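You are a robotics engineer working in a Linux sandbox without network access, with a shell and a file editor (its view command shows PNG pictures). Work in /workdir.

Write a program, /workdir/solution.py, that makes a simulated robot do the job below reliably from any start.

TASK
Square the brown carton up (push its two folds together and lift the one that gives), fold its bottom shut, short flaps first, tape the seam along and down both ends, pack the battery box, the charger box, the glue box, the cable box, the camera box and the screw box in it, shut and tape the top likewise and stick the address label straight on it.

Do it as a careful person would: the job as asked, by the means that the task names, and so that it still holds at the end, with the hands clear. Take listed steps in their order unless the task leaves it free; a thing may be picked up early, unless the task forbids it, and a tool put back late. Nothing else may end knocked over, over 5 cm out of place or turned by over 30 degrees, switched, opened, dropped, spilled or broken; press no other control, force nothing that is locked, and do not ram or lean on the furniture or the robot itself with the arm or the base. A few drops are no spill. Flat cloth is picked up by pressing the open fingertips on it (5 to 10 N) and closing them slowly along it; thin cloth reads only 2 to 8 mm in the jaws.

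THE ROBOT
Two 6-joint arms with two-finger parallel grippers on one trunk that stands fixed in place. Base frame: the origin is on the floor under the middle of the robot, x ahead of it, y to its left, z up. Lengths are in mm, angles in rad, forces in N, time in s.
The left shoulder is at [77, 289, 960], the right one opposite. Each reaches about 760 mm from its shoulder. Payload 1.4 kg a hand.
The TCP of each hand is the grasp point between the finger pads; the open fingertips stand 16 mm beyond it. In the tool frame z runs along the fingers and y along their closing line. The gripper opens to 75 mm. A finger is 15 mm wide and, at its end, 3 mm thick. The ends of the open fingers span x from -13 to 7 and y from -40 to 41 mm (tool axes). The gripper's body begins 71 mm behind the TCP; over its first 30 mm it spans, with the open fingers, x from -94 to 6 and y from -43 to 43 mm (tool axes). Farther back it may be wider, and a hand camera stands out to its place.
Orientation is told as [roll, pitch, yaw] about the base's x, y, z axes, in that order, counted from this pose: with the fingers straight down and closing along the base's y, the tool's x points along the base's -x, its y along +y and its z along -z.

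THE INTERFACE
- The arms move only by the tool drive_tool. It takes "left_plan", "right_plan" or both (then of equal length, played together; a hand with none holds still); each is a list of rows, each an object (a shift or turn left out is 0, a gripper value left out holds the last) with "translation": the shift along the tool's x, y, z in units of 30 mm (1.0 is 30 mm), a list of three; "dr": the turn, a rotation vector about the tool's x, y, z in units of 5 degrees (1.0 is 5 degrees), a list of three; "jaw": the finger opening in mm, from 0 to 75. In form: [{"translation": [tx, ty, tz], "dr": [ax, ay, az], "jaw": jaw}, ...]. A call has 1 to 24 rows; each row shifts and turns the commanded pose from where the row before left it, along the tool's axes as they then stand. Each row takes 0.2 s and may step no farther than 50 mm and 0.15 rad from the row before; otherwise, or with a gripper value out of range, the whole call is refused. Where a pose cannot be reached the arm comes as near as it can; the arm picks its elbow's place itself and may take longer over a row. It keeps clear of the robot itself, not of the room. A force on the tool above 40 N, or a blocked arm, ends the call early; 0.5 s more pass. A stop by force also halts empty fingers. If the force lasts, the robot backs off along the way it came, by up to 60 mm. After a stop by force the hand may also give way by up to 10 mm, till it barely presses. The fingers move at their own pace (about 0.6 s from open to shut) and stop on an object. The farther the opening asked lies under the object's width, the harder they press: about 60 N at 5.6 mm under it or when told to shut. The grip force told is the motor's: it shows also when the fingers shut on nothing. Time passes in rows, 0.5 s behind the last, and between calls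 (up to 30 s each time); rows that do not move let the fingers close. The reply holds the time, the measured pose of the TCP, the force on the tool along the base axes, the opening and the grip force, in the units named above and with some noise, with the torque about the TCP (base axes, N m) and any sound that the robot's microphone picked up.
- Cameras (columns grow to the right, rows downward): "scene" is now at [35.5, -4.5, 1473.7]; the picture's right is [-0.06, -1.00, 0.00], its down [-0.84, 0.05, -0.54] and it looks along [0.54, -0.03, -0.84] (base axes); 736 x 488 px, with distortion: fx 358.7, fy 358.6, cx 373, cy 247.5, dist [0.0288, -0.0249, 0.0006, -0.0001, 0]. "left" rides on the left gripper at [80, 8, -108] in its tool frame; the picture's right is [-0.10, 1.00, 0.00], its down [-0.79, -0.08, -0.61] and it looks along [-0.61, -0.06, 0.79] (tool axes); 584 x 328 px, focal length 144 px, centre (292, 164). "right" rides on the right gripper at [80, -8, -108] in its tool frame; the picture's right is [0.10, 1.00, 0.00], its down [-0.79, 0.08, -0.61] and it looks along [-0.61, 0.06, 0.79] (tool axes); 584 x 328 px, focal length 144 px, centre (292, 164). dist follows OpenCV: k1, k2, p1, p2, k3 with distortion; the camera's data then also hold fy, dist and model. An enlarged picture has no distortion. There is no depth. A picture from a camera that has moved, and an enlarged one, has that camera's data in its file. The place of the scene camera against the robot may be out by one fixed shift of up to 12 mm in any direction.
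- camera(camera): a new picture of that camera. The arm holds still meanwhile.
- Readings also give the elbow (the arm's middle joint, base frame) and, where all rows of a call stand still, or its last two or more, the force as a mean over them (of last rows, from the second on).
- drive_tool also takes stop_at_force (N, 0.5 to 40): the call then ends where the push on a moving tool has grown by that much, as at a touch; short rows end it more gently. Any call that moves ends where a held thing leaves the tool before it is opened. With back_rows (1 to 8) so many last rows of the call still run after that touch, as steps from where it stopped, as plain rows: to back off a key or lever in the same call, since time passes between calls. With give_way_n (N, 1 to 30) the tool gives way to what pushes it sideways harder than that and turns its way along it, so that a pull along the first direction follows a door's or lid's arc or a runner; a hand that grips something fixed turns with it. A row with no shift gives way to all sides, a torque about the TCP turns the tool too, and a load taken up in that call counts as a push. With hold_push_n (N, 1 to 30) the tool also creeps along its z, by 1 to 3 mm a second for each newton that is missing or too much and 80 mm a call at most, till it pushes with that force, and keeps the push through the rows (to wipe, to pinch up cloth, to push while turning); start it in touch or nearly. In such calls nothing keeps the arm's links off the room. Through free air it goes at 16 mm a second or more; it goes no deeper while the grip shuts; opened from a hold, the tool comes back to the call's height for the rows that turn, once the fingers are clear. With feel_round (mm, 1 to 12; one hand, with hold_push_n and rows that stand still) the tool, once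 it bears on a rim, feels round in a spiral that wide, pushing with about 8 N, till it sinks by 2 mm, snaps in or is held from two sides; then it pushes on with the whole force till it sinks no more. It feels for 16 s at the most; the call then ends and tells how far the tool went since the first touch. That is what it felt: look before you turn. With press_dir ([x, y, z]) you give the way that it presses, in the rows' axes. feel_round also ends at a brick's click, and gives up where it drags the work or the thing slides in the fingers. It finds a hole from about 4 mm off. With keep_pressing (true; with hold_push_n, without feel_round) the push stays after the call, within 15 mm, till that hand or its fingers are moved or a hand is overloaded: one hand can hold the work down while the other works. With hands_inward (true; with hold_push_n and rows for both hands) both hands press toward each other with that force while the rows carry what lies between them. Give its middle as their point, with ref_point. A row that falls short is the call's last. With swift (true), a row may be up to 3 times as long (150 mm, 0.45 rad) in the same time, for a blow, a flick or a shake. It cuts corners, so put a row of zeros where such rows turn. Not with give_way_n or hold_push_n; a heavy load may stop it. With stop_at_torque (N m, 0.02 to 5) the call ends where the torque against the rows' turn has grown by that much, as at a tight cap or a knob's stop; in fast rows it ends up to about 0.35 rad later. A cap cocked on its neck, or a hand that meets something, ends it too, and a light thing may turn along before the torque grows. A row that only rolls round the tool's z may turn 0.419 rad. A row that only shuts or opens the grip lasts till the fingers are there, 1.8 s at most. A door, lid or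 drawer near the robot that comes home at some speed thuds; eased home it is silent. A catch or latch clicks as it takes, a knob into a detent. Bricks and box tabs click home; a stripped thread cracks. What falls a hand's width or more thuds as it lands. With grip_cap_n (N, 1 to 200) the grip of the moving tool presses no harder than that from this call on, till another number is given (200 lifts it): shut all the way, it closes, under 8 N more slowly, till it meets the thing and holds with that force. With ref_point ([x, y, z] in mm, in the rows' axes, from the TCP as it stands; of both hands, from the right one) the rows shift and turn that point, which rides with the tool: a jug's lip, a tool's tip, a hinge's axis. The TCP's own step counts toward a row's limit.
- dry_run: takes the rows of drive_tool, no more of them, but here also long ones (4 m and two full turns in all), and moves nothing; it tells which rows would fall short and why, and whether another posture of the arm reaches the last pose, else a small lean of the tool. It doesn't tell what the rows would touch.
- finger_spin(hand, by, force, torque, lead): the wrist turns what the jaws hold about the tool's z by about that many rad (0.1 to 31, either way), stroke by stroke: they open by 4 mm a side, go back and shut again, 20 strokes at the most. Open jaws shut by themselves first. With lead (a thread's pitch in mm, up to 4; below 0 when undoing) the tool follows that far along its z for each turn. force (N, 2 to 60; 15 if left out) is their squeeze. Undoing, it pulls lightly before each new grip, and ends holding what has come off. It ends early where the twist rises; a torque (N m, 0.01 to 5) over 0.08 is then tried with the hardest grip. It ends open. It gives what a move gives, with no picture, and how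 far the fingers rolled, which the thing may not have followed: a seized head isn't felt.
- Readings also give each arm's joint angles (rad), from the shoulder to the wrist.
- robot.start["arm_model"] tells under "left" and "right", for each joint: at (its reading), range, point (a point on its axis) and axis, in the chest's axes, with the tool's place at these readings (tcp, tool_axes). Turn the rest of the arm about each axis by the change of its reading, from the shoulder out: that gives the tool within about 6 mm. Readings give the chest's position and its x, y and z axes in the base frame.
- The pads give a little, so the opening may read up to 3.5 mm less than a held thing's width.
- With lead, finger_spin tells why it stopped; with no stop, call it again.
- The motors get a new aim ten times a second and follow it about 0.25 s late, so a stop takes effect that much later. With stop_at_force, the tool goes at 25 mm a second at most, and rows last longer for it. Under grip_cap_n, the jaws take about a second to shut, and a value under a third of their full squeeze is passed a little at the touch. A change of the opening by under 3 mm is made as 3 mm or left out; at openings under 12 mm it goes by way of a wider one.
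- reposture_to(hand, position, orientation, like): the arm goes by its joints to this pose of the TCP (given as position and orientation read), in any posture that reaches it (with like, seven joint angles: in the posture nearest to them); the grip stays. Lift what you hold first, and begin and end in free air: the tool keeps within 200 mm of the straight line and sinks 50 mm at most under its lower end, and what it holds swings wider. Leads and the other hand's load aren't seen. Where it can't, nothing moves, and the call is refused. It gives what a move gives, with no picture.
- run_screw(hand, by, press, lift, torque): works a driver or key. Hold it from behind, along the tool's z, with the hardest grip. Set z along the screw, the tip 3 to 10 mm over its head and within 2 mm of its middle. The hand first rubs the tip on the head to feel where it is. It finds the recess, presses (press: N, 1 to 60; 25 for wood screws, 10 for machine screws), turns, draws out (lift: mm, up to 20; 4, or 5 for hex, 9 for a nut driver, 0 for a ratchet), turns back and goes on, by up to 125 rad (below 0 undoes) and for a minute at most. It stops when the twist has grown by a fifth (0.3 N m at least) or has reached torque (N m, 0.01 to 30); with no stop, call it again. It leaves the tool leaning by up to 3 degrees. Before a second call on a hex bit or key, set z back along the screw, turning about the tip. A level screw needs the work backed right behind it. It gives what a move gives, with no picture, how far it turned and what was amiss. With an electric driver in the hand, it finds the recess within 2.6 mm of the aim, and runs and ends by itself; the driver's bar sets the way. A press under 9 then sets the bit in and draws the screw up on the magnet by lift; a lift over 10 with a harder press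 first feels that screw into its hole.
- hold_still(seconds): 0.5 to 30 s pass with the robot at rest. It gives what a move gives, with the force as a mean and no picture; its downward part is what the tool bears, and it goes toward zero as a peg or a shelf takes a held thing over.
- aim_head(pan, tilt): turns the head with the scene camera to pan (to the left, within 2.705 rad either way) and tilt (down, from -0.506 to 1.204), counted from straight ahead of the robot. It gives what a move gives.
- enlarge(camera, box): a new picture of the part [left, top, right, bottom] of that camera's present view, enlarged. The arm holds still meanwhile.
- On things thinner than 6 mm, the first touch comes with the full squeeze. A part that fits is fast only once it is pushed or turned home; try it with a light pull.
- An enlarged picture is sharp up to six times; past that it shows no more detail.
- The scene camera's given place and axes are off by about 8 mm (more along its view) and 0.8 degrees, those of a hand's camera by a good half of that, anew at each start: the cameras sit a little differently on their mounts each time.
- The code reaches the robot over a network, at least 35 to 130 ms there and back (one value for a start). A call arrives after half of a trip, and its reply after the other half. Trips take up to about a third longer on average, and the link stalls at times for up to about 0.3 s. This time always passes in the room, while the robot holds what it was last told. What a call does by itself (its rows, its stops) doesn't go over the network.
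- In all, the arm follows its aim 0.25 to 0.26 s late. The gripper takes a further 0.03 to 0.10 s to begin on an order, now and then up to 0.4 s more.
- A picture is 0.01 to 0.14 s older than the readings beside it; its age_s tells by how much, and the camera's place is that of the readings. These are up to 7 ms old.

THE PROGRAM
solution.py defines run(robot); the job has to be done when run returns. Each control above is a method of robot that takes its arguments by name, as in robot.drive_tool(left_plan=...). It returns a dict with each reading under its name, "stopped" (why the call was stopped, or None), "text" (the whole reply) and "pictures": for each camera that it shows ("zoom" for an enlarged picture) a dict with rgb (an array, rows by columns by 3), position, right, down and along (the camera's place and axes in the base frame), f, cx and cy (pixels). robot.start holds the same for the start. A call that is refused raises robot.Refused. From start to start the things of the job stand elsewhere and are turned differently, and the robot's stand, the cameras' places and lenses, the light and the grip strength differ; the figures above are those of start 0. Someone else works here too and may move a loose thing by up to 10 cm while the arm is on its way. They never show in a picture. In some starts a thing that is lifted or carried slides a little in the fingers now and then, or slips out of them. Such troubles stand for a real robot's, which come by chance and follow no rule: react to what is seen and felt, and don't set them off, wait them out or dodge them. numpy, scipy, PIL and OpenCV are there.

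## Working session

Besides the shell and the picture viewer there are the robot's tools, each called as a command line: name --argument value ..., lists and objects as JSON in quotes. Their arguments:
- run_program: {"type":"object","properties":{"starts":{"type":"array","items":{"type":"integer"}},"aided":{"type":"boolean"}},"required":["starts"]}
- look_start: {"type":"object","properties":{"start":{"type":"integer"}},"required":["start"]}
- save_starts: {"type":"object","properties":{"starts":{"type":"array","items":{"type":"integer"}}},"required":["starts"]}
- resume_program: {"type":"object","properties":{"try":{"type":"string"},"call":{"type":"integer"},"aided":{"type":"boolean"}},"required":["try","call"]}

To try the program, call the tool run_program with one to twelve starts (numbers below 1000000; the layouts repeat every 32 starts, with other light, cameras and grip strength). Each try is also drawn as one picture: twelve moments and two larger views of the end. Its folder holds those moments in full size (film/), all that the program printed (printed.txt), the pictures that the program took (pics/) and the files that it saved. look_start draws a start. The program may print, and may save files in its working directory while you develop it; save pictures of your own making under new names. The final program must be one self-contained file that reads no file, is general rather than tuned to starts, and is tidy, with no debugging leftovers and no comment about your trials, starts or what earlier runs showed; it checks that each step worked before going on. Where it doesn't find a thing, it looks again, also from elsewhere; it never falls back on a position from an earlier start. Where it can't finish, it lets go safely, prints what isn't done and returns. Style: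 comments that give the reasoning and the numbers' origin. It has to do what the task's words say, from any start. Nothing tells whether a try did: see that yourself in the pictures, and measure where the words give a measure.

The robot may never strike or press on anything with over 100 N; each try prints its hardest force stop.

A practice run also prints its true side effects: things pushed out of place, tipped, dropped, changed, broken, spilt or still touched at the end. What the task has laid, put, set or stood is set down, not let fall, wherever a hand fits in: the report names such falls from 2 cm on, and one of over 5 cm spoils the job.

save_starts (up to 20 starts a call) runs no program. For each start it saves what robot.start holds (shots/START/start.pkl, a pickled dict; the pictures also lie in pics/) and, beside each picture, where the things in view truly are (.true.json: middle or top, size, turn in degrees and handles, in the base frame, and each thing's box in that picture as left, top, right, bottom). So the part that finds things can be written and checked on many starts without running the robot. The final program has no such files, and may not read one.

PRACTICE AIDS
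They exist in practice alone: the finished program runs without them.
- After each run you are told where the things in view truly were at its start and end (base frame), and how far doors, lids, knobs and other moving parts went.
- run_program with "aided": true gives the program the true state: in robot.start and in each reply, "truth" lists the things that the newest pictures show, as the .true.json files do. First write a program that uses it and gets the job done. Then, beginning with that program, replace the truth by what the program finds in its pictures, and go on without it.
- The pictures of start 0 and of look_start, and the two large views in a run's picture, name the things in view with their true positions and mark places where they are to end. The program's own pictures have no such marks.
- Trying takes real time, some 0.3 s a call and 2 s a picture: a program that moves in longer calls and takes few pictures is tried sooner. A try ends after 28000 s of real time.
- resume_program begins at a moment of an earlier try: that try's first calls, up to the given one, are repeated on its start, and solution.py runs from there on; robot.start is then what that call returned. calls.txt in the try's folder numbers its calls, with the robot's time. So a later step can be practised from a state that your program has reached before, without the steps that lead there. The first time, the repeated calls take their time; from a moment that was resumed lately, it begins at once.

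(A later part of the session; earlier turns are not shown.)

```bash
cd /workdir && cat src/core.py src/bot.py src/things.py
```

```text
import functools
import itertools
import math
import re

import cv2
import numpy as np
from scipy.linalg import block_diag
from scipy.spatial.transform import Rotation

TABLE = 740.0
X, Y, Z = np.eye(3)
DOWN = np.diag([-1.0, 1.0, -1.0])
LEVEL = np.column_stack([-Z, Y, X])
HANDS = ("left", "right")
SIDE = {"left": 1.0, "right": -1.0}


def vec(*a):
    return np.array(a, float)


def both(of_hand):
    return {hand: of_hand(hand) for hand in HANDS}


def unit(v):
    return np.asarray(v, float) / np.linalg.norm(v)


def sin(degrees):
    return math.sin(math.radians(degrees))


def cos(degrees):
    return math.cos(math.radians(degrees))


def heading(v):
    return math.degrees(math.atan2(v[1], v[0]))


def turn(axis, degrees):
    return from_rotvec(axis * math.radians(degrees))


def rotvec(R):
    return Rotation.from_matrix(R).as_rotvec()


def from_rotvec(v):
    return cv2.Rodrigues(np.asarray(v, float))[0]


def leaning(yaw, forward, leftward, roll=0.0):
    """Fingers down, then leant forward and to the left of the heading yaw, then rolled about themselves."""
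    return turn(Z, yaw) @ turn(Y, -forward) @ turn(X, leftward) @ DOWN @ turn(Z, roll)


def compose(pose, inner):
    """A pose given in the frame of another."""
    return pose[0] + pose[1] @ inner[0], pose[1] @ inner[1]


def inverse(pose):
    return -pose[1].T @ pose[0], pose[1].T


def shifted(pose, by):
    return pose[0] + by, pose[1]


def wrap(degrees, period=360.0):
    return (degrees + period / 2) % period - period / 2


# The middle of the fingertips' ends, and their corner on the camera's side, in the tool frame.
TIP, TIP_CORNER = vec(-3, 0, 16), vec(7, 0, 16)
# Link lengths and joint ranges as robot.start["arm_model"] gives them.
UPPER, FORE, FORE_BEND = 264.0, math.hypot(245, 60), math.atan2(60, 245)
WRIST_LINK, TCP_FROM_WRIST = 74.0, vec(44.0, 0.0, 166.3)
LOW = np.array([-2.583, -1.536, 0.035, -1.536, 0.035, -2.059])
HIGH = np.array([3.019, 2.059, 3.054, 1.536, 3.107, 2.059])


def joints_for(hand, p, R):
    """The six joint angles that put the TCP at this pose, elbow up; None beyond the arm's length."""
    s = -SIDE[hand]
    w = p - R @ TCP_FROM_WRIST - vec(60, 300 * SIDE[hand], 960)
    yaw = math.atan2(w[1], w[0])
    M = from_rotvec(-yaw * Z) @ R
    z = M[:, 2]
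    swing = math.asin(np.clip(z[1], -1, 1))
    best = None
    for flip in (0, 1):
        pitch = math.atan2(-z[2], z[0]) + flip * math.pi
        sw = swing if not flip else wrap(math.pi - swing, 2 * math.pi)
        rest = (from_rotvec(pitch * Y) @ from_rotvec(sw * Z)).T @ M
        roll = math.atan2(rest[2, 1], rest[1, 1])
        r = math.hypot(w[0], w[1]) - 20 - WRIST_LINK * math.cos(pitch)
        h = w[2] + WRIST_LINK * math.sin(pitch)
        d = math.hypot(r, h)
        c = (d * d - UPPER ** 2 - FORE ** 2) / (2 * UPPER * FORE)
        if abs(c) > 1:
            continue
        bend = math.acos(c)
        shoulder = math.atan2(r, h) - math.atan2(FORE * math.sin(bend), UPPER + FORE * math.cos(bend))
        elbow = bend + FORE_BEND
        wrist = wrap(pitch - shoulder - elbow + math.pi / 2, 2 * math.pi)
        q = np.array([s * yaw, shoulder, elbow, wrist, math.pi / 2 - s * sw, s * roll])
        if best is None or slack(q) > slack(best):
            best = q
    return best


def slack(q):
    """Distance (rad) of the tightest joint from its end; a nearly straight elbow counts as an end."""
    if q is None:
        return -1.0
    return float(min((q - LOW).min(), (HIGH - q).min(), q[2] - FORE_BEND - 0.15))


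def reach(hand, p, R):
    return slack(joints_for(hand, p, R))


def pose_for(hand, q):
    s = -SIDE[hand]
    A = from_rotvec(s * q[0] * Z)
    pitch = q[1] + q[2] - math.pi / 2 + q[3]
    fore = q[1] + q[2] - FORE_BEND
    w = vec(20 + UPPER * math.sin(q[1]) + FORE * math.sin(fore) + WRIST_LINK * math.cos(pitch), 0,
            UPPER * math.cos(q[1]) + FORE * math.cos(fore) - WRIST_LINK * math.sin(pitch))
    R = A @ from_rotvec(pitch * Y) @ from_rotvec(s * (math.pi / 2 - q[4]) * Z) @ from_rotvec(s * q[5] * X) @ LEVEL
    return vec(60, 300 * SIDE[hand], 960) + A @ w + R @ TCP_FROM_WRIST, R


def read_pose(reply, hand):
    return np.array(reply[hand + "_position"], float), Rotation.from_euler("xyz", reply[hand + "_orientation"]).as_matrix() @ DOWN


def read_joints(reply, hand):
    return np.delete(np.array(reply[hand + "_joint angles"], float), 2)


def jacobian(hand, q):
    """Rows: TCP shift (m) and turn (rad) per rad of each joint."""
    p, R = pose_for(hand, q)
    cols = []
    for dq in np.eye(6) * 1e-5:
        p1, R1 = pose_for(hand, q + dq)
        cols.append(np.r_[(p1 - p) / 1000, rotvec(R1 @ R.T)] / 1e-5)
    return np.array(cols).T


class Failed(Exception):
    """A step could not be done; the text says which."""


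def blend(a, b, t):
    return a[0] + (b[0] - a[0]) * t, a[1] @ from_rotvec(rotvec(a[1].T @ b[1]) * t)


def apart(a, b):
    """Distance (mm) and angle (degrees) between two poses."""
    return float(np.linalg.norm(a[0] - b[0])), math.degrees(np.linalg.norm(rotvec(a[1].T @ b[1])))


# Each joint is a spring (N m per rad) with dry friction (the lag in rad at which it starts to move).
STIFFNESS = vec(80, 80, 80, 10, 10, 10)
EMPTY = np.zeros((0, 4))
TRIM_LIMIT = vec(20, 30, 30, 60, 60, 60) / 1000


def stiction(q):
    """The shoulder's friction grows with the load, that is with how far out the wrist is."""
    out = UPPER * math.sin(q[1]) + FORE * math.sin(q[1] + q[2] - FORE_BEND)
    return vec(4.5, 3.5 + 0.029 * abs(out), 9, 10, 9, 8) / 1000


class Arm:
    """One arm's wanted pose, and the command that makes the soft joints arrive there."""

    def __init__(self, hand, reply):
        self.hand = hand
        self.push = np.zeros(3)
        self.load = (0.0, np.zeros(3))
        self.point, self.carried = TIP, EMPTY
        self.zero, self.base = np.zeros(6), np.zeros(3)
        self.restart(reply)

    def place(self, q):
        """Where the tool truly is at these joint readings."""
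        p, R = pose_for(self.hand, q + self.zero)
        return p + self.base, R

    def joints(self, p, R):
        """The joint readings at which the tool truly has this pose."""
        q = joints_for(self.hand, p - self.base, R)
        return None if q is None else q - self.zero

    def calibrate(self, error):
        self.zero, self.base = np.radians(error[:6]), error[6:].copy()
        self.goal = self.place(self.q)

    def restart(self, reply):
        self.sent = read_pose(reply, self.hand)
        self.q = read_joints(reply, self.hand)
        self.goal = self.place(self.q)
        self.drag, self.trim, self.push = np.zeros(6), np.zeros((2, 6)), np.zeros(3)

    def lever(self, q, point):
        """Joint torques per newton along x, y and z at this point of the tool frame."""
        J = jacobian(self.hand, q)
        return J[:3].T + np.cross(J[3:].T, pose_for(self.hand, q)[1] @ point / 1000)

    def bend(self, q, push):
        """How far each joint's spring is wound up by the load and by a push at the working point."""
        if not self.load[0] and not np.any(push):
            return np.zeros(6)
        return (self.lever(q, self.point) @ push + self.lever(q, self.load[1])[:, 2] * self.load[0]) / STIFFNESS

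    def lead(self):
        """How far each joint's command runs ahead for friction; trim corrects it for either way."""
        return self.drag * stiction(self.q) + (self.trim[0] * (1 - self.drag) + self.trim[1] * (1 + self.drag)) / 2

    def command(self, pose, push):
        q = self.joints(*pose)
        if q is None:
            raise Failed(f"the {self.hand} hand cannot reach {np.round(pose[0])}")
        self.drag = np.clip(self.drag + (q - self.q) / 0.003, -1, 1)
        self.goal, self.q, self.push = pose, q, push
        return pose_for(self.hand, np.clip(q + self.lead() + self.bend(q, push), LOW + 0.004, HIGH - 0.004))


class Arms:
    """Both arms, driven through absolute poses (position, orientation matrix) in the base frame."""

    def __init__(self, robot):
        self.robot = robot
        self.reply, self.heard = robot.start, ""
        self.arm = {h: Arm(h, robot.start) for h in HANDS}

    def pose(self, hand):
        return self.arm[hand].place(read_joints(self.reply, hand))

    def reach(self, hand, pose):
        return slack(self.arm[hand].joints(*pose))

    def goal(self, hand):
        return self.arm[hand].goal

    def width(self, hand):
        return float(self.reply[hand + "_width"])

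    def lag(self, hand):
        """How far the working point is short of its goal."""
        return self.spot(hand, self.goal(hand)) - self.spot(hand)

    def play(self, paths, jaw=None, push=None, **options):
        """One pose a row for each hand, while the push (N) ramps to the given one."""
        count = len(next(iter(paths.values())))
        ramps = {h: (self.arm[h].push, np.array((push or {}).get(h, self.arm[h].push), float)) for h in paths}
        commands = [{h: self.arm[h].sent for h in paths}]
        for i in range(count):
            a = commands[-1]
            b = {h: self.arm[h].command(paths[h][i], f0 + (f1 - f0) * (i + 1) / count) for h, (f0, f1) in ramps.items()}
            # A row may be 50 mm and 8.6 degrees at most.
            n = max(1, *(math.ceil(max(d / 48, t / 8.4)) for d, t in (apart(a[h], b[h]) for h in paths)))
            commands += [{h: blend(a[h], b[h], (k + 1) / n) for h in paths} for k in range(n)]
        for first in range(0, len(commands) - 1, 24):
            self.send(commands[first:first + 25], jaw or {}, options)

    def send(self, commands, jaw, options):
        """One call, from the first of these commands through the others."""
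        plans = {}
        for hand in commands[0]:
            steps = [compose(inverse(a[hand]), b[hand]) for a, b in zip(commands, commands[1:])]
            plans[hand + "_plan"] = [{"translation": (p / 30).tolist(), "dr": (np.degrees(rotvec(R)) / 5).tolist()} for p, R in steps]
            if hand in jaw:
                plans[hand + "_plan"][0]["jaw"] = float(jaw[hand])
            self.arm[hand].sent = commands[-1][hand]
        self.reply = self.robot.drive_tool(**plans, **options)
        self.heard += " ".join(str(value) for key, value in self.reply.items() if "sound" in key or "heard" in key)
        short = {h: str(v) for h in commands[0] for k, v in self.reply.items() if k.startswith(h) and "out of reach" in k}
        if not short and not self.reply["stopped"]:
            return
        # After a stop the robot commands the pose it has come to; after a row that fell short, as much of that row as it could.
        for hand in commands[0]:
            self.arm[hand].restart(self.reply)
            if not self.reply["stopped"]:
                row = min(int(re.search(r"row (\d+)", text)[1]) for text in short.values())
                missed = re.search(r"short by ([\d.]+) mm", short.get(hand, ""))
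                last, earlier = commands[row][hand], commands[row - 1][hand]
                self.arm[hand].sent = blend(last, earlier, min(1, float(missed[1]) / max(apart(earlier, last)[0], 1e-3)) if missed else 0)
        raise Failed(f"a move was cut short ({self.reply['stopped'] or short})")

    def follow(self, ways, step=30.0, swing=7.0, rows=1, **options):
        """Go straight from pose to pose, at most step mm and swing degrees a row; hands keep in step."""
        paths = {h: [] for h in ways}
        last = {h: self.goal(h) for h in ways}
        for i in range(len(next(iter(ways.values())))):
            n = max(rows, *(math.ceil(max(d / step, t / swing) - 1e-6) for d, t in (apart(last[h], w[i]) for h, w in ways.items())))
            for h, w in ways.items():
                paths[h] += [blend(last[h], w[i], (k + 1) / n) for k in range(n)]
                last[h] = w[i]
        self.play(paths, **options)

    def line(self, hand, pose, jaw=None, push=None, **options):
        self.follow({hand: [pose]}, jaw=None if jaw is None else {hand: jaw},
                    push=None if push is None else {hand: push}, **options)

    def together(self, pose_of, push_of=None, **options):
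        """Both hands go straight to their poses; pose and push are functions of the hand."""
        self.follow(both(lambda hand: [pose_of(hand)]), push=push_of and both(push_of), **options)

    def shift(self, hand, by, **options):
        self.line(hand, shifted(self.goal(hand), by), **options)

    def arc(self, hand, stops, pace=1.0):
        """The poses, a row apart, as the joints turn evenly from one of these joint readings to the next."""
        path = []
        for a, b in zip(stops, stops[1:]):
            for n in itertools.count(max(1, int(np.abs(b - a).max() / 0.15))):
                leg = [self.arm[hand].place(a + (b - a) * k / n) for k in range(n + 1)]
                if all(d < 38 * pace and t < 7.2 * pace for d, t in map(apart, leg, leg[1:])):
                    break
            path += leg[1:]
        return path

    def settle(self, *hands, within=1.5, tries=4):
        """In free air: lead each joint on by what it still lacks."""
        for _ in range(tries):
            off = [h for h in hands if np.any(np.array(apart(self.pose(h), self.goal(h))) > (within, max(0.6, within / 2)))]
            if not off:
                return
            for hand in off:
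                arm = self.arm[hand]
                lack = arm.q - read_joints(self.reply, hand)
                lack[np.abs(lack) < (0.0015, 0.0015, 0.0015, 0.003, 0.003, 0.005)] = 0
                onward = lack * arm.drag > 0.9 * np.abs(lack)
                arm.trim += np.where(onward, lack, 0) * np.array([lack < 0, lack > 0])
                arm.trim = np.clip(arm.trim, -TRIM_LIMIT, TRIM_LIMIT)
                arm.drag = np.where(lack != 0, np.sign(lack), arm.drag)
            self.play({h: [self.goal(h)] for h in off})

    def spot(self, hand, pose=None):
        """Where the working point (fingertip, roller) is, now or at the given pose."""
        p, R = pose or self.pose(hand)
        return p + R @ self.arm[hand].point

    def hold(self, seconds):
        self.reply = self.robot.hold_still(seconds=seconds)

    def grip(self, hand, jaw, **options):
        self.play({hand: [self.goal(hand)]}, jaw={hand: jaw}, **options)
        return self.width(hand)


# ---------------------------------------------------------------- the things' shapes

CORNERS = np.array(list(itertools.product((0, 1), repeat=3)), float)
# Length, width and height, in the order of packing.
BOXES = {"battery": (88, 52, 18), "charger": (72, 46, 34), "glue": (104, 30, 26),
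         "cable": (84, 44, 24), "camera": (56, 42, 22), "screw": (58, 38, 20)}
# The carton: half its inner length and width, half a wall's height, flap length and card thickness.
HALF_LONG, HALF_WIDE, HALF_HIGH, FLAP, CARD = 120.0, 85.0, 51.0, 86.0, 3.6
# Height of the walls' middle when it rests on a long wall, the open top flaps, the other wall, the bottom.
MIDDLE = TABLE + vec(HALF_WIDE + CARD, HALF_HIGH + FLAP - 1, HALF_WIDE + CARD, HALF_HIGH + 1.5)
WALLS, TIPPED = 3, 12
BOARD, BOARD_LEAN = (420.0, 297.0), 25.0
# The label juts 24 mm from its feeder; the fingertips take the first 12.
LABEL, LABEL_HEIGHT, LABEL_GRIP = (114.0, 76.0), 815.0, -45.0
# The tape gun, seen from above with the handle toward -x, from the middle of its bounding box.
ROLL, ROLL_RADIUS, HUB_RADIUS, ROLLER, HANDLE_Y = vec(36.5, 10, 0), 53.5, 37.0, vec(142.5, -49, 0), -17.0
GUN_HEIGHT, GUN_WEIGHT, GUN_BALANCE = TABLE + 29, 4.4, vec(20, 0, 0)
# Tool poses in the gun's frame. Only with the camera toward the gun's head does the arm reach the whole seam.
CARRY_GRIP = vec(-70, HANDLE_Y, 0), leaning(0, 0, 0)
TAPE_GRIP = vec(-55, HANDLE_Y, 0), leaning(0, 0, 0, 180)


def block(low, high):
    return np.asarray(low, float) + CORNERS * np.subtract(high, low)


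def on_table(state, height):
    """The pose of a thing whose state begins with x, y and yaw."""
    return vec(state[0], state[1], height), turn(Z, state[2])


def placed(parts, pose):
    return [part @ pose[1].T + pose[0] for part in parts]


def box_shape(name, state):
    """The white box shows against the table by its bright top alone, the others by their colour."""
    length, width, height = BOXES[name]
    material, foot = ("white", height) if name == "charger" else (name, 0)
    part = block((-length / 2, -width / 2, foot), (length / 2, width / 2, height))
    return [(material, p) for p in placed([part], on_table(state, TABLE))]


def label_shape(state):
    """The state is x, y, yaw and height."""
    half = vec(*LABEL, 0) / 2
    return [("white", p) for p in placed([block(-half, half)], on_table(state, state[3]))]


def board_shape(state):
    half = BOARD[0] / 2
    foot, K = on_table(state, TABLE)
    return [("white", p) for p in placed([block((0, -half, 0), (3, half, BOARD[1]))], (foot, K @ turn(Y, BOARD_LEAN)))]


def gun_shape(pose):
    ring = np.array([(cos(a), sin(a), 0) for a in range(0, 360, 12)])
    roll, hub = np.vstack([ROLL + ROLL_RADIUS * ring + z * Z for z in (-24.5, 24.5)]), ROLL + HUB_RADIUS * ring + 24.5 * Z
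    handle = block((-150, HANDLE_Y - 9.6, -16), (-22, HANDLE_Y + 9.6, 13.5))
    return list(zip(("tape", "red", "red"), placed([roll, hub, handle], pose)))


def finger_shape(pose):
    """The shut fingers as their own camera sees them: half widths along the tool's z, on the side toward it."""
    rungs = np.array([[(7, y, z), (7, -y, z)] for y, z in ((1.2, 10.1), (6.2, -16.5), (22.9, -56.7))])
    return [("black", p) for p in placed([np.vstack(rungs[:2]), np.vstack(rungs[1:])], pose)]


def carton_shape(state):
    """The state is x, y, yaw, the angle of the walls (0 flat, 90 square) and the flaps' angles (0 open,
    90 shut): left, back, right and front at the bottom, then at the top. The carton begins lying on its
    front wall, bottom toward -x; the last entry tells how often it has been tipped away from the robot."""
    tipped = round(state[TIPPED])
    lean = 2 * HALF_WIDE * vec(0, -cos(state[3]), sin(state[3]))
    hinges = [vec(0, HALF_LONG, -HALF_WIDE), vec(0, HALF_LONG, -HALF_WIDE) + lean,
              vec(0, -HALF_LONG, -HALF_WIDE) + lean, vec(0, -HALF_LONG, -HALF_WIDE)]
    parts = []
    for side in range(4):
        start, run = hinges[side], hinges[(side + 1) % 4] - hinges[side]
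        along = unit(run)
        out, high = np.cross(along, X), HALF_HIGH - (4 if side % 2 == 0 else 0)
        parts.append(start - high * X + CORNERS @ [2 * high * X, run, CARD * out])
        for end, angle in ((-1, state[4 + side]), (1, state[8 + side])):
            edge, face = end * cos(angle) * X - sin(angle) * out, end * sin(angle) * X + cos(angle) * out
            root = start + 3 * along + end * high * X + CARD / 2 * (out - face)
            parts.append(root + CORNERS @ [FLAP * edge, run - 6 * along, CARD * face])
    middle, K = on_table(state, MIDDLE[tipped])
    return [("card", p) for p in placed(parts, (middle, K @ turn(Y, 90 * tipped)))]


@functools.lru_cache(64)
def shape_of(name, *state):
    if name in BOXES:
        return box_shape(name, state)
    if name == "gun":
        return gun_shape(on_table(state, GUN_HEIGHT))
    return {"carton": carton_shape, "label": label_shape, "board": board_shape}[name](state)
```

```bash
cd /workdir && cat src/see.py src/find.py src/room.py src/poses.py
```

```text
# ---------------------------------------------------------------- seeing

# Share of red and of blue in each material, after dividing by the table's grey; that takes out the
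# camera's colour cast and the light. The white things are told by their brightness instead.
TINTS = {"card": (0.29, -0.29), "battery": (-0.19, -0.08), "glue": (0.03, 0.23), "cable": (-0.33, 0.39),
         "camera": (0.68, -0.37), "screw": (0.43, -0.58), "red": (0.72, -0.39), "tape": (0.5, -0.46)}

# How large the unknown errors may be (mm, degrees). The scene camera: shift and turn. An arm: the zeros
# of its joints and a shift. A hand's camera: shift and turn on its mount.
ERRORS = {"scene": vec(12, 12, 12, 0.8, 0.8, 0.8),
          **{hand: vec(0.4, 0.4, 0.7, 2.5, 1.3, 2, 10, 4, 3) for hand in HANDS},
          **{hand + " camera": vec(3, 3, 7, 0.3, 0.3, 0.3) for hand in HANDS}}


def moved(pose, error):
    """A pose shifted and turned along its own axes."""
    return pose[0] + pose[1] @ error[:3], pose[1] @ from_rotvec(np.radians(error[3:]))


def gun_in_hand(slip):
    """The gun's pose in the tool frame, after it has slipped so much from the taping grip."""
    return compose(moved((np.zeros(3), np.eye(3)), slip), inverse(TAPE_GRIP))


def lookup(image, pixels):
    """The image between its pixels (whose middles lie at half numbers); NaN outside."""
    flat = (pixels.reshape(-1, pixels.shape[-2], 2) - 0.5).astype(np.float32)
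    found = cv2.remap(image, flat[..., 0], flat[..., 1], cv2.INTER_LINEAR, borderValue=(np.nan,) * 4)
    return found.reshape(pixels.shape[:-1] + image.shape[2:])


class View:
    """One picture, and where things fall in it. world holds the states of things and the errors."""

    def __init__(self, picture, camera, reading):
        self.name, self.rgb = camera, picture["rgb"].astype(np.float32)
        self.pose = np.array(picture["position"]), np.column_stack([picture[k] for k in ("right", "down", "along")])
        self.focal, self.centre = vec(picture["f"], picture.get("fy", picture["f"])), vec(picture["cx"], picture["cy"])
        self.dist = picture.get("dist", np.zeros(5))
        self.q = {hand: read_joints(reading, hand) for hand in HANDS}
        if camera in HANDS:
            p, R = read_pose(reading, camera)
            self.mount = R.T @ (self.pose[0] - p), R.T @ self.pose[1]

    def camera(self, world):
        if self.name not in HANDS:
            return moved(self.pose, world["scene"])
        return moved(compose(self.tool(self.name, world), self.mount), world[self.name + " camera"])

    def tool(self, hand, world):
        p, R = pose_for(hand, self.q[hand] + np.radians(world[hand][:6]))
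        return p + world[hand][6:], R

    def shape(self, name, world):
        if name == "fingers":
            return finger_shape(self.tool(self.name, world))
        if name == "slip":
            return gun_shape(compose(self.tool("right", world), gun_in_hand(world["slip"])))
        return shape_of(name, *world[name])

    def pixels(self, points, world):
        """NaN for points behind the lens."""
        p, axes = self.camera(world)
        seen = (points - p) @ axes
        flat = seen[..., :2] / np.where(seen[..., 2:] > 15, seen[..., 2:], np.nan)
        k1, k2, p1, p2, k3 = self.dist
        r2 = np.minimum((flat ** 2).sum(-1, keepdims=True), 2.0)
        skew = 2 * (flat @ vec(p2, p1))[..., None] * flat + r2 * vec(p2, p1)
        return (flat * (1 + r2 * (k1 + r2 * (k2 + r2 * k3))) + skew) * self.focal + self.centre

    def table_grey(self, world):
        """The commonest colour among the nearly neutral ones where the table must be."""
        spots = np.array([[(x, y, TABLE) for x in range(360, 700, 8)] for y in range(-560, 320, 8)])
        colours = lookup(self.rgb, np.nan_to_num(self.pixels(spots, world), nan=-9)).reshape(-1, 3)
        colours = colours[np.ptp(colours, axis=1) < 0.25 * colours.mean(1)]
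        grey = np.median(colours, axis=0)
        return np.median(colours[np.abs(colours / grey - 1).max(1) < 0.3], axis=0)

    def balance(self, grey):
        relative = cv2.GaussianBlur(self.rgb, (0, 0), 0.6) / grey.astype(np.float32)
        self.light = relative.mean(2)
        self.tint = (relative[..., ::2] - self.light[..., None]) / (self.light[..., None] + 0.02)
        self.matches = {}

    def match(self, material):
        """1 where the picture has that material's colour, 0 on the table; NaN on the black gripper."""
        if material not in self.matches:
            if material == "red":
                # Red and blue together are short of green: that tells the gun's hub from its orange roll.
                like = np.clip((self.tint.sum(2) - 0.07) / 0.2, 0, 1) * (self.tint[..., 0] > 0.2)
            elif material in TINTS:
                tint = np.float32(TINTS[material])
                like = np.clip(1 - np.linalg.norm(self.tint - tint, axis=2) / np.linalg.norm(tint), 0, 0.8) / 0.8
                like[self.light < 0.27] = np.nan
            elif material == "black":
                like = np.clip((0.85 - self.light) / 0.5, 0, 1)
            else:
                like = np.clip((self.light - 1.1) / 0.45, 0, 1) * (np.linalg.norm(self.tint, axis=2) < 0.2)
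            self.matches[material] = like.astype(np.float32)
        return self.matches[material]

    def likeliest(self, material):
        """Its match, but only where no material of a truly different colour fits better."""
        like = np.nan_to_num(self.match(material))
        if material in TINTS:
            off = {other: np.linalg.norm(self.tint - np.float32(tint), axis=2) for other, tint in TINTS.items()}
            like = like * (off[material] < np.min(list(off.values()), axis=0) + 0.04)
        return like

    def outline(self, shape, world):
        """Points on the silhouette of a shape made of convex parts: their weights on the shape's corners,
        their pixels, the outward normals and the part that each belongs to."""
        corners = self.pixels(np.vstack([points for _, points in shape]), world)
        cover, rows, first = np.zeros(self.rgb.shape[:2], np.uint8), [], 0
        materials = [material for material, _ in shape]
        for part, (material, points) in enumerate(shape):
            own = corners[first:first + len(points)]
            if np.all(np.abs(own) < 5000):
                hull = first + cv2.convexHull(own.astype(np.float32), returnPoints=False)[:, 0]
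                cv2.fillConvexPoly(cover, np.round((corners[hull] - 0.5) * 16).astype(np.int32), 1 + materials.index(material), shift=4)
                for a, b in zip(hull, np.roll(hull, -1)):
                    step = corners[b] - corners[a]
                    count = min(int(np.linalg.norm(step) / 3), 24)
                    rows += [(a, b, (k + 0.5) / count, *unit(vec(step[1], -step[0])), part) for k in range(count)]
            first += len(points)
        rows = np.array(rows).reshape(-1, 6)
        mix = np.eye(first)[rows[:, 0].astype(int)] * (1 - rows[:, 2:3]) + np.eye(first)[rows[:, 1].astype(int)] * rows[:, 2:3]
        at, normal = self.pixels(mix @ np.vstack([points for _, points in shape]), world), rows[:, 3:5]
        part = rows[:, 5].astype(int)
        outside = lookup(cover.astype(np.float32), (at + 2.5 * normal)[None])[0] if len(rows) else np.zeros(0)
        free = np.abs(outside - [1 + materials.index(materials[k]) for k in part]) > 0.9
        return mix[free], at[free], normal[free], part[free]

    def contrast(self, shape, part, at, normal):
        """How much more like its part's material the picture is just inside each point than just outside."""
        found = np.full(at.shape[:-1], np.nan, np.float32)
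        for material in {material for material, _ in shape}:
            own = np.array([shape[k][0] == material for k in part], bool)
            if own.any():
                image, here, across = self.match(material), at[:, own], normal[own]
                found[:, own] = sum(lookup(image, here - d * across) - lookup(image, here + d * across) for d in (0.7, 1.8)) / 2
        return found

    def edges(self, shape, world, play):
        """Where the silhouette truly is: shifted as a whole by up to play mm, then point by point across.
        Gives the corner weights, normals and pixels of the points found, and how many were sought."""
        mix, at, normal, part = self.outline(shape, world)
        if len(at) < 8:
            return mix[:0], normal[:0], at[:0], len(at)
        p, axes = self.camera(world)
        reach_px = min(play * self.focal[0] / max((shape[0][1].mean(0) - p) @ axes[:, 2], 60), 90)
        if reach_px > 4:
            steps = np.linspace(-reach_px, reach_px, 2 * int(reach_px / 2) + 1)
            shifts, few = np.array(list(itertools.product(steps, steps))), slice(None, None, 1 + len(at) // 120)
            score = np.nan_to_num(self.contrast(shape, part[few], at[few] + shifts[:, None], normal[few])).mean(1)
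            at = at + shifts[np.argmax(score * (1 - 0.15 * np.linalg.norm(shifts, axis=1) / reach_px))]
        across = np.arange(-1, 1.01, 1 / 12) * np.clip(reach_px / 2, 3, 12)
        strength = np.nan_to_num(self.contrast(shape, part, at + across[:, None, None] * normal, normal))
        best = strength.argmax(0)
        peak = np.maximum(strength - 0.6 * strength.max(0), 0) * (np.abs(across[:, None] - across[best]) < 2.5)
        good = (strength.max(0) > 0.3) & (best > 0) & (best < len(across) - 1)
        offset = (across @ peak)[good] / peak.sum(0)[good]
        return mix[good], normal[good], at[good] + offset[:, None] * normal[good], len(at)


def fit(world, views, names, free, plays):
    """Adjust the free entries of world, each within about the given spreads, till the named shapes' silhouettes
    lie on the pictures' edges; once for each of the narrowing plays. Gives the share of the outline in view that
    was found."""
    spread = np.concatenate([np.pad(free[key], (0, len(world[key]) - len(free[key]))) for key in free])
    expected = np.concatenate([world[key] * (key not in ERRORS) for key in free])
    state = np.concatenate([world[key] for key in free])
    cuts, loose = np.cumsum([len(world[key]) for key in free])[:-1], np.flatnonzero(spread)

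    def shapes(view, world):
        return [view.shape(name, world) for name in names if name != "fingers" or view.name in HANDS]

    def misses(state):
        trial = {**world, **dict(zip(free, np.split(state, cuts)))}
        corners = [np.vstack([points for _, points in sum(shapes(view, trial), [])]) for view in views]
        return np.concatenate([((view.pixels(mix @ own, trial) - at) * normal).sum(1)
                               for view, own, (mix, normal, at) in zip(views, corners, targets)])

    for play in plays:
        found = [[view.edges(shape, world, play) for shape in shapes(view, world)] for view in views]
        targets = [(block_diag(*[f[0] for f in row]), *(np.vstack([f[k] for f in row]) for k in (1, 2))) for row in found]
        if sum(len(at) for _, _, at in targets) < 8:
            return 0.0
        for _ in range(3):
            miss = np.nan_to_num(misses(state), nan=99.0)
            slopes = np.nan_to_num([(misses(state + np.eye(len(state))[k] * 0.01) - miss) * 100 * spread[k] for k in loose]).T
            # Neighbouring points err together, so each counts as if it were 3 px unsure; outliers fade out.
            weight = 1 / (1 + (miss / max(0.7, 2 * np.median(np.abs(miss)))) ** 2) / 3 ** 2
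            slopes = np.where(miss[:, None] == 99.0, 0, slopes)
            pull = slopes.T @ (weight * miss) + (state - expected)[loose] / spread[loose]
            state[loose] -= spread[loose] * np.linalg.solve(slopes.T @ (weight[:, None] * slopes) + np.eye(len(loose)), pull)
        world.update(zip(free, np.split(state.copy(), cuts)))
    return float(np.sum(np.abs(miss) < 2) / sum(f[3] for row in found for f in row))


# ---------------------------------------------------------------- finding things that may be anywhere

CELL = 3.0
# The table is 700 deep; its last part lies in the wall's shadow and holds nothing.
TABLE_USED = 620.0
GRID = np.stack(np.meshgrid(np.arange(120, 1100, CELL), np.arange(-1000, 650, CELL), 0.0, indexing="ij"), -1)[:, :, 0]


def from_above(view, world, image, height):
    """The image as it would look from straight above, if all in it lay at this height."""
    return np.nan_to_num(lookup(image.astype(np.float32), view.pixels(GRID + height * Z, world)))


def paint(canvas, corners, grow=0):
    """Fill the convex hull of corners (column, row), grown by so many cells."""
    hull = cv2.convexHull(np.round(corners).astype(np.int32))
    cv2.fillConvexPoly(canvas, hull, 1)
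    if grow:
        cv2.polylines(canvas, [hull], True, 1, 2 * grow)


def patches(mask, least):
    """The cells of each patch of at least so many square mm, the largest first."""
    count, number, stats, _ = cv2.connectedComponentsWithStats(mask.astype(np.uint8))
    areas = stats[:, cv2.CC_STAT_AREA] * CELL ** 2
    return [GRID[number == k][:, :2] for k in sorted(range(1, count), key=lambda k: -areas[k]) if areas[k] > least]


def find_table(view, world):
    """Near right and far left corner. The table stands square to the robot and is bluer than floor and wall."""
    warmth = cv2.GaussianBlur(view.tint[..., 0] - view.tint[..., 1], (0, 0), 1)
    mask = from_above(view, world, (warmth < 0.045) & (view.light > 0.6), TABLE) > 0.5
    found = patches(cv2.morphologyEx(mask.astype(np.uint8), cv2.MORPH_OPEN, np.ones((11, 11))), 250 ** 2)
    if not found:
        raise Failed("the table is not in sight")
    x, y = np.vstack(found).T
    near = np.percentile([x[y == line].min() for line in np.unique(y)], 30)
    spans = np.array([(y[x == line].min(), y[x == line].max()) for line in np.unique(x)])
    return np.array([(near, np.percentile(spans[:, 0], 30)), (near + TABLE_USED, np.percentile(spans[:, 1], 60))])


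def find_board(view, world):
    """Middle (x, y) and yaw of the instruction board's foot: the longest side of the white patch that faces the robot."""
    on_it = np.all((GRID[..., :2] > world["table"][0]) & (GRID[..., :2] < world["table"][1]), axis=2)
    white = on_it & (from_above(view, world, view.match("white"), TABLE) > 0.4)
    found = patches(cv2.morphologyEx(white.astype(np.uint8), cv2.MORPH_CLOSE, np.ones((4, 4))), 130 ** 2)
    if not found:
        raise Failed("the instruction board is not in sight")
    hull = cv2.approxPolyDP(cv2.convexHull(found[0].astype(np.float32)), 8, True)[:, 0].astype(float)
    a, b = max(zip(hull, np.roll(hull, -1, 0)), key=lambda side: side[0][1] - side[1][1])
    return vec(*(a + b) / 2, heading(a - b) - 90)


def search(view, world, name, known):
    """Slide and turn a thing's shape over the table to where its colours fill it and end at its outline; what
    the known things cover is left out. Gives that place and a score of at most 1."""
    def shape(yaw):
        return shape_of(name, 0, 0, yaw, *world[name][3:])

    covered = np.zeros(view.light.shape, np.uint8)
    for _, points in sum((view.shape(other, world) for other in known), []):
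        corners = view.pixels(points, world)
        if np.all(np.abs(corners) < 5000):
            paint(covered, corners, 1)
    parts = shape(0)
    maps = {material: from_above(view, world, view.likeliest(material) * (1 - covered), points[:, 2].mean()) for material, points in parts}
    half = int(max(np.linalg.norm(points[:, :2], axis=1).max() for _, points in parts) / CELL) + 6
    allowed = np.all((GRID[..., :2] > world["table"][0]) & (GRID[..., :2] < world["table"][1]), axis=2)
    best = (None, -1.0)
    for yaw in range(-90, 270 if name == "gun" else 90, 5 if name == "carton" else 10):
        score = 0
        for material, image in maps.items():
            inner, outer = np.zeros((2, 2 * half + 1, 2 * half + 1), np.float32)
            for points in (points for kind, points in shape(yaw) if kind == material):
                paint(inner, points[:, 1::-1] / CELL + half)
                paint(outer, points[:, 1::-1] / CELL + half, 5)
            rim = outer - inner
            score = score + cv2.filter2D(image, -1, inner / inner.sum() - 0.8 * rim / rim.sum()) * allowed / len(maps)
        if score.max() > best[1]:
            best = vec(*GRID[np.unravel_index(score.argmax(), score.shape)][:2], yaw), float(score.max())
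    return best


# ---------------------------------------------------------------- keeping clear

# A finger as balls (x, y from its pad, z, radius), then the gripper's body and the camera on its stalk.
FINGER_BALLS = np.array([(-8, 1, 12, 4), (2, 1, 12, 4), (-20, 3, -15, 6), (0, 3, -15, 6), (-55, 8, -55, 8), (-3, 8, -55, 8), (-35, 25, -55, 8)])
BODY_BALLS = np.array([(-44 + r * cos(a), 0.85 * r * sin(a), z, 12) for z, r in ((-81, 38), (-100, 38), (-135, 28), (-166, 25)) for a in range(0, 360, 45)]
                      + [(30, 0, -112, 10), (55, 0, -112, 10), (85, 0, -112, 24)])
# The robot's own stand, as far as the robot keeps its arms off it.
STAND = vec(0, 0, 429), np.eye(3), vec(158, 430, 429)
TABLE_TOP = vec(600, 0, TABLE - 50), np.eye(3), vec(420, 1100, 50)


def tip_at(point, R, tip=TIP):
    return point - R @ tip, R


def local(place, *point):
    """A point given ahead of and left of a place (x, y, yaw), and by its height over the floor."""
    return vec(place[0], place[1], 0) + turn(Z, place[2]) @ vec(*point)


def cuboid(shape, K):
    """Middle, axes and half sizes of the block with these axes that holds the shape."""
    corners = np.vstack([points for _, points in shape]) @ K
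    return K @ (corners.max(0) + corners.min(0)) / 2, K, np.ptp(corners, axis=0) / 2


def arm_balls(hand, pose, width, carried=EMPTY):
    """Balls (x, y, z, radius) that cover the hand, what it carries, and the arm up to the elbow."""
    finger = FINGER_BALLS + (0, width / 2, 0, 0)
    balls = np.vstack([finger, finger * (1, -1, 1, 1), BODY_BALLS, carried])
    balls[:, :3] = balls[:, :3] @ pose[1].T + pose[0]
    q = joints_for(hand, *pose)
    if q is None:
        return balls
    swung, fore = from_rotvec(-SIDE[hand] * q[0] * Z), q[1] + q[2] - FORE_BEND
    elbow = vec(60, 300 * SIDE[hand], 960) + swung @ vec(20 + UPPER * math.sin(q[1]), 0, UPPER * math.cos(q[1]))
    forearm = swung @ vec(FORE * math.sin(fore), 0, FORE * math.cos(fore))
    links = [(*(elbow + forearm * t), 50 - 10 * t) for t in (0, 0.25, 0.5, 0.75, 1)]
    return np.vstack([balls, links, (*(pose[0] - pose[1] @ TCP_FROM_WRIST), 42)])


def gap(balls, blocks):
    """The least distance between any ball and any block; negative where they overlap."""
    least = 1000.0
    for middle, K, half in blocks:
        beyond = np.abs((balls[:, :3] - middle) @ K) - half
        least = min(least, (np.linalg.norm(np.maximum(beyond, 0), axis=1) + np.minimum(beyond.max(1), 0) - balls[:, 3]).min())
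    return least


def gap_between(balls, others):
    return (np.linalg.norm(balls[:, None, :3] - others[:, :3], axis=2) - balls[:, 3:] - others[:, 3]).min()


def footprint(place, ahead, left):
    """Balls just over the table that fill these two ranges, ahead of and left of a place."""
    spans = [np.linspace(low + 10, high - 10, int((high - low) / 22) + 1) for low, high in (ahead, left)]
    points = np.array([(a, b, TABLE + 12) for a in spans[0] for b in spans[1]])
    return np.column_stack([points @ turn(Z, place[2]).T + vec(*place[:2], 0), np.full(len(points), 10.0)])


def best_of(options, rating):
    """The first option that is rated 1 or more, else the best one; and its rating."""
    best = (None, -math.inf)
    for option in options:
        mark = rating(option)
        if mark > best[1]:
            best = option, mark
        if mark >= 1:
            break
    return best


def places_near(place, xs, ys, yaws):
    """A grid of places, those nearest to the given one first; a degree counts like 3 mm."""
    return sorted((vec(*option) for option in itertools.product(xs, ys, yaws)), key=lambda option: distance(option, place))


def distance(a, b):
    return math.hypot(a[0] - b[0], a[1] - b[1], 3 * wrap(a[2] - b[2]))


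# ---------------------------------------------------------------- the hands' poses at the carton

def ledge_pose(place, ahead, height):
    """The left fingertip's corner at the near edge of the flat carton, leant so far that the rising flap misses
    it; leant more to the right where the carton is hard to reach."""
    return tip_at(local(place, ahead, -16, height), leaning(place[2], 34, -np.clip(25 - (place[1] + 150) / 4, 25, 45), 90), TIP_CORNER)


def lifting_pose(place, angle, table=TABLE + 2.5):
    """The right fingers as a wedge under the right fold; as that rises they move to the face of its wall."""
    R = leaning(place[2], 10, 40)
    at_fold = local(place, -35, -HALF_LONG - 172 * cos(angle), table + 2 + 172 * sin(angle)) + R[:, 2] * min(4 + angle, 25)
    on_wall = local(place, -20, -HALF_LONG - 150 * cos(angle) - 8 * sin(angle), table + 2 + 150 * sin(angle) - 8 * cos(angle))
    return tip_at(at_fold + (on_wall - at_fold) * np.clip((angle - 60) / 30, 0, 1), R)


def poke_pose(hand, stop, lean, off=0.0):
    """A shut fingertip on an end wall. A stop is the point between the fingertips, the carton's yaw and how far it
    has been tipped; the lean is forward and inward."""
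    (point, yaw, tipped), side = stop, SIDE[hand]
    return tip_at(point + turn(Z, yaw) @ Y * side * (HALF_LONG + 3 + off), leaning(yaw, lean[0] - tipped, -lean[1] * side))


def short_flap_pose(hand, place, top, angle, off=3.0):
    """A fingertip outside a short flap. Past 100 degrees it moves toward the crease and stands more upright,
    to stay clear of the end wall."""
    side, past = SIDE[hand], max(angle - 100, 0)
    arm = 68 - 0.3 * past
    point = local(place, 0, side * (HALF_LONG + 1 - arm * sin(angle) + off * cos(angle)), top - 4 + arm * cos(angle) + off * sin(angle))
    return tip_at(point, leaning(place[2], 5, -side * (28 - 0.3 * past), 90 * side))


def long_flap_pose(hand, place, top, angle, off=3.0):
    """The left fingertip outside the near long flap, the right one outside the far flap."""
    side, arm = SIDE[hand], 70 - 0.4 * max(angle - 50, 0)
    point = local(place, -side * (HALF_WIDE + 2 - arm * sin(angle) + off * cos(angle)), 0, top - 1 + arm * cos(angle) + off * sin(angle))
    return tip_at(point, leaning(place[2], 10 if hand == "left" else 6, -45 * side, 90 * side))


def straddle_pose(place, top, above):
    """The open left fingers astride the seam, one on each long flap."""
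    return tip_at(local(place, 0, 45, top + 1 + above), leaning(place[2], 0, -55, 90), TIP_CORNER)


def pin_pose(place, top, above):
    """The left fingertip on the far flap, beside the roller's track."""
    return tip_at(local(place, 66, 30, top + above), leaning(place[2] - 142, 52, 0, -90))


def taping_pose(place, held, along, height, pitch, aside=0.0):
    """The right hand level, across the seam, with the gun's head down and pitched toward the way it goes. The
    place given is the roller's; held is the gun's pose in the tool frame."""
    gun = tip_at(local(place, aside, along, height), leaning(place[2], 90, 0, pitch) @ TAPE_GRIP[1].T, ROLLER)
    return compose(gun, inverse(held))


def gun_balls(held):
    balls = np.array([(*ROLL, 56), (*ROLLER, 14), (*(ROLL + ROLLER) / 2, 30), (-135, HANDLE_Y, 0, 18)])
    return np.column_stack([balls[:, :3] @ held[1].T + held[0], balls[:, 3]])


def box_balls(name, held):
    length, width, height = BOXES[name]
    points = np.array([(x * (length - height) / 2, y * (width - height) / 2, height / 2) for x in (-1, 0, 1) for y in (-1, 1)])
    return np.column_stack([points @ held[1].T + held[0], np.full(6, height / 2)])


def hand_for(name):
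    return "right" if name == "gun" else "left"


def frame_of(name, state):
    return on_table(state, GUN_HEIGHT if name == "gun" else TABLE)


def grasps_for(name, upright=False):
    """Tool poses in a thing's own frame, the plainest first. For packing only upright ones will do; they hold a
    box 8 mm off its middle, so that it lies in the middle of the carton when the hand does."""
    if name == "gun":
        return [TAPE_GRIP] + [(CARRY_GRIP[0], leaning(0, forward, 0)) for forward in (0, 15, 30, 40) if not upright]
    length, _, height = BOXES[name]
    leans = [(0, 0), (5, 0), (-5, 0)] if upright else [(f * s, side) for side in (0, 9, -9) for f in range(0, 51, 10) for s in (1, -1)]
    yaws = (0, 180) if upright or length > 60 else (0, 180, 90, 270)
    return [tip_at(turn(Z, yaw) @ vec(8 * upright, 0, max(height - 15, 5 + 10 * abs(sin(forward)))), leaning(yaw, forward, side))
            for forward, side in leans for yaw in yaws]


def width_in(name, grasp):
    """How wide the thing is between the fingers."""
    return 21.0 if name == "gun" else BOXES[name][1 if abs(grasp[1][1, 1]) > 0.7 else 0]


# Where each box goes: how far ahead of the carton's middle, on which other box, and how far the hand leans for it
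# to get its bulk past the wall. The ends stay free for the short flaps to swing in.
LANES = {"battery": (-3, (), 0), "charger": (54, (), 22), "glue": (-55, (), -18),
         "cable": (-3, ("battery",), 0), "camera": (50, ("charger",), 18), "screw": (-3, ("battery", "cable"), 0)}


def packing_pose(place, name, grasp):
    """The left hand lengthwise in the carton, camera to the left: only so does it fit in."""
    ahead, under, lean = LANES[name]
    height = TABLE + 2 * CARD + sum(BOXES[other][2] for other in under) + BOXES[name][1] / 2 * abs(sin(lean))
    K = turn(Z, place[2]) @ turn(Y, -lean) @ turn(Z, 90 if grasp[1][0, 0] > 0 else -90)
    return compose((local(place, ahead, 0, height), K), grasp)


def entry_pose(place, lean):
    """A held box just over the open top flaps."""
    return tip_at(local(place, 0, -12, MIDDLE[3] + HALF_HIGH + FLAP + 42), leaning(place[2], lean * 2 / 3, -lean, 90))


def label_pose(place, along, height, roll):
    """The left fingers 35 degrees under level, one over and one under the label."""
    return tip_at(local(place, along, 0, height), leaning(place[2], 55, 0, roll))


def poke_point(place, tipped, offset):
    """The point between the fingertips: so far from the walls' middle toward the top flaps."""
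    return local(place, 0, 0, MIDDLE[tipped]) + turn(Z, place[2]) @ turn(Y, 90 * tipped) @ X * offset


def moving_way(start, end, tipped):
    """Stops that lift the carton just off the table, held over its centre of mass, and set it down elsewhere."""
    a, b = (poke_point(place, tipped, (0, -10, 0, 18)[tipped]) for place in (start, end))
    return [(a, start[2], 0)] + [(a + (b - a) * t + 7 * Z, start[2] + (end[2] - start[2]) * t, 0) for t in (0, 0.25, 0.5, 0.75, 1)] + [(b, end[2], 0)]


def tipping_way(start, end, tipped):
    """Stops that turn the carton a quarter round its centre of mass, its lowest edge 20 mm over the table."""
    offset = 13 if tipped else 0
    a, b = poke_point(start, tipped, offset), poke_point(end, tipped + 1, offset)
    way = [(a, start[2], 0)]
    for angle in range(0, 91, 15):
        point = a + (b - a) * angle / 90
        point[2] = TABLE + 20 + (a[2] - TABLE) * cos(angle) + (b[2] - TABLE) * sin(angle)
        way.append((point, start[2] + (end[2] - start[2]) * angle / 90, angle))
    return way + [(b - Z, end[2], 90)]


def flat_between(a, b, t):
    """The flat carton part of the way from one place to another, turning about its own middle."""
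    start, end = local(a, 0, -HALF_WIDE, 0), local(b, 0, -HALF_WIDE, 0)
    yaw = a[2] + wrap(b[2] - a[2]) * t
    return vec(*local((*(start + (end - start) * t)[:2], yaw), 0, HALF_WIDE, 0)[:2], yaw)


def flat_footprint(place, left=HALF_LONG):
    return footprint(place, (-HALF_HIGH - FLAP, HALF_HIGH + FLAP), (-HALF_LONG - 2 * HALF_WIDE, left))
```

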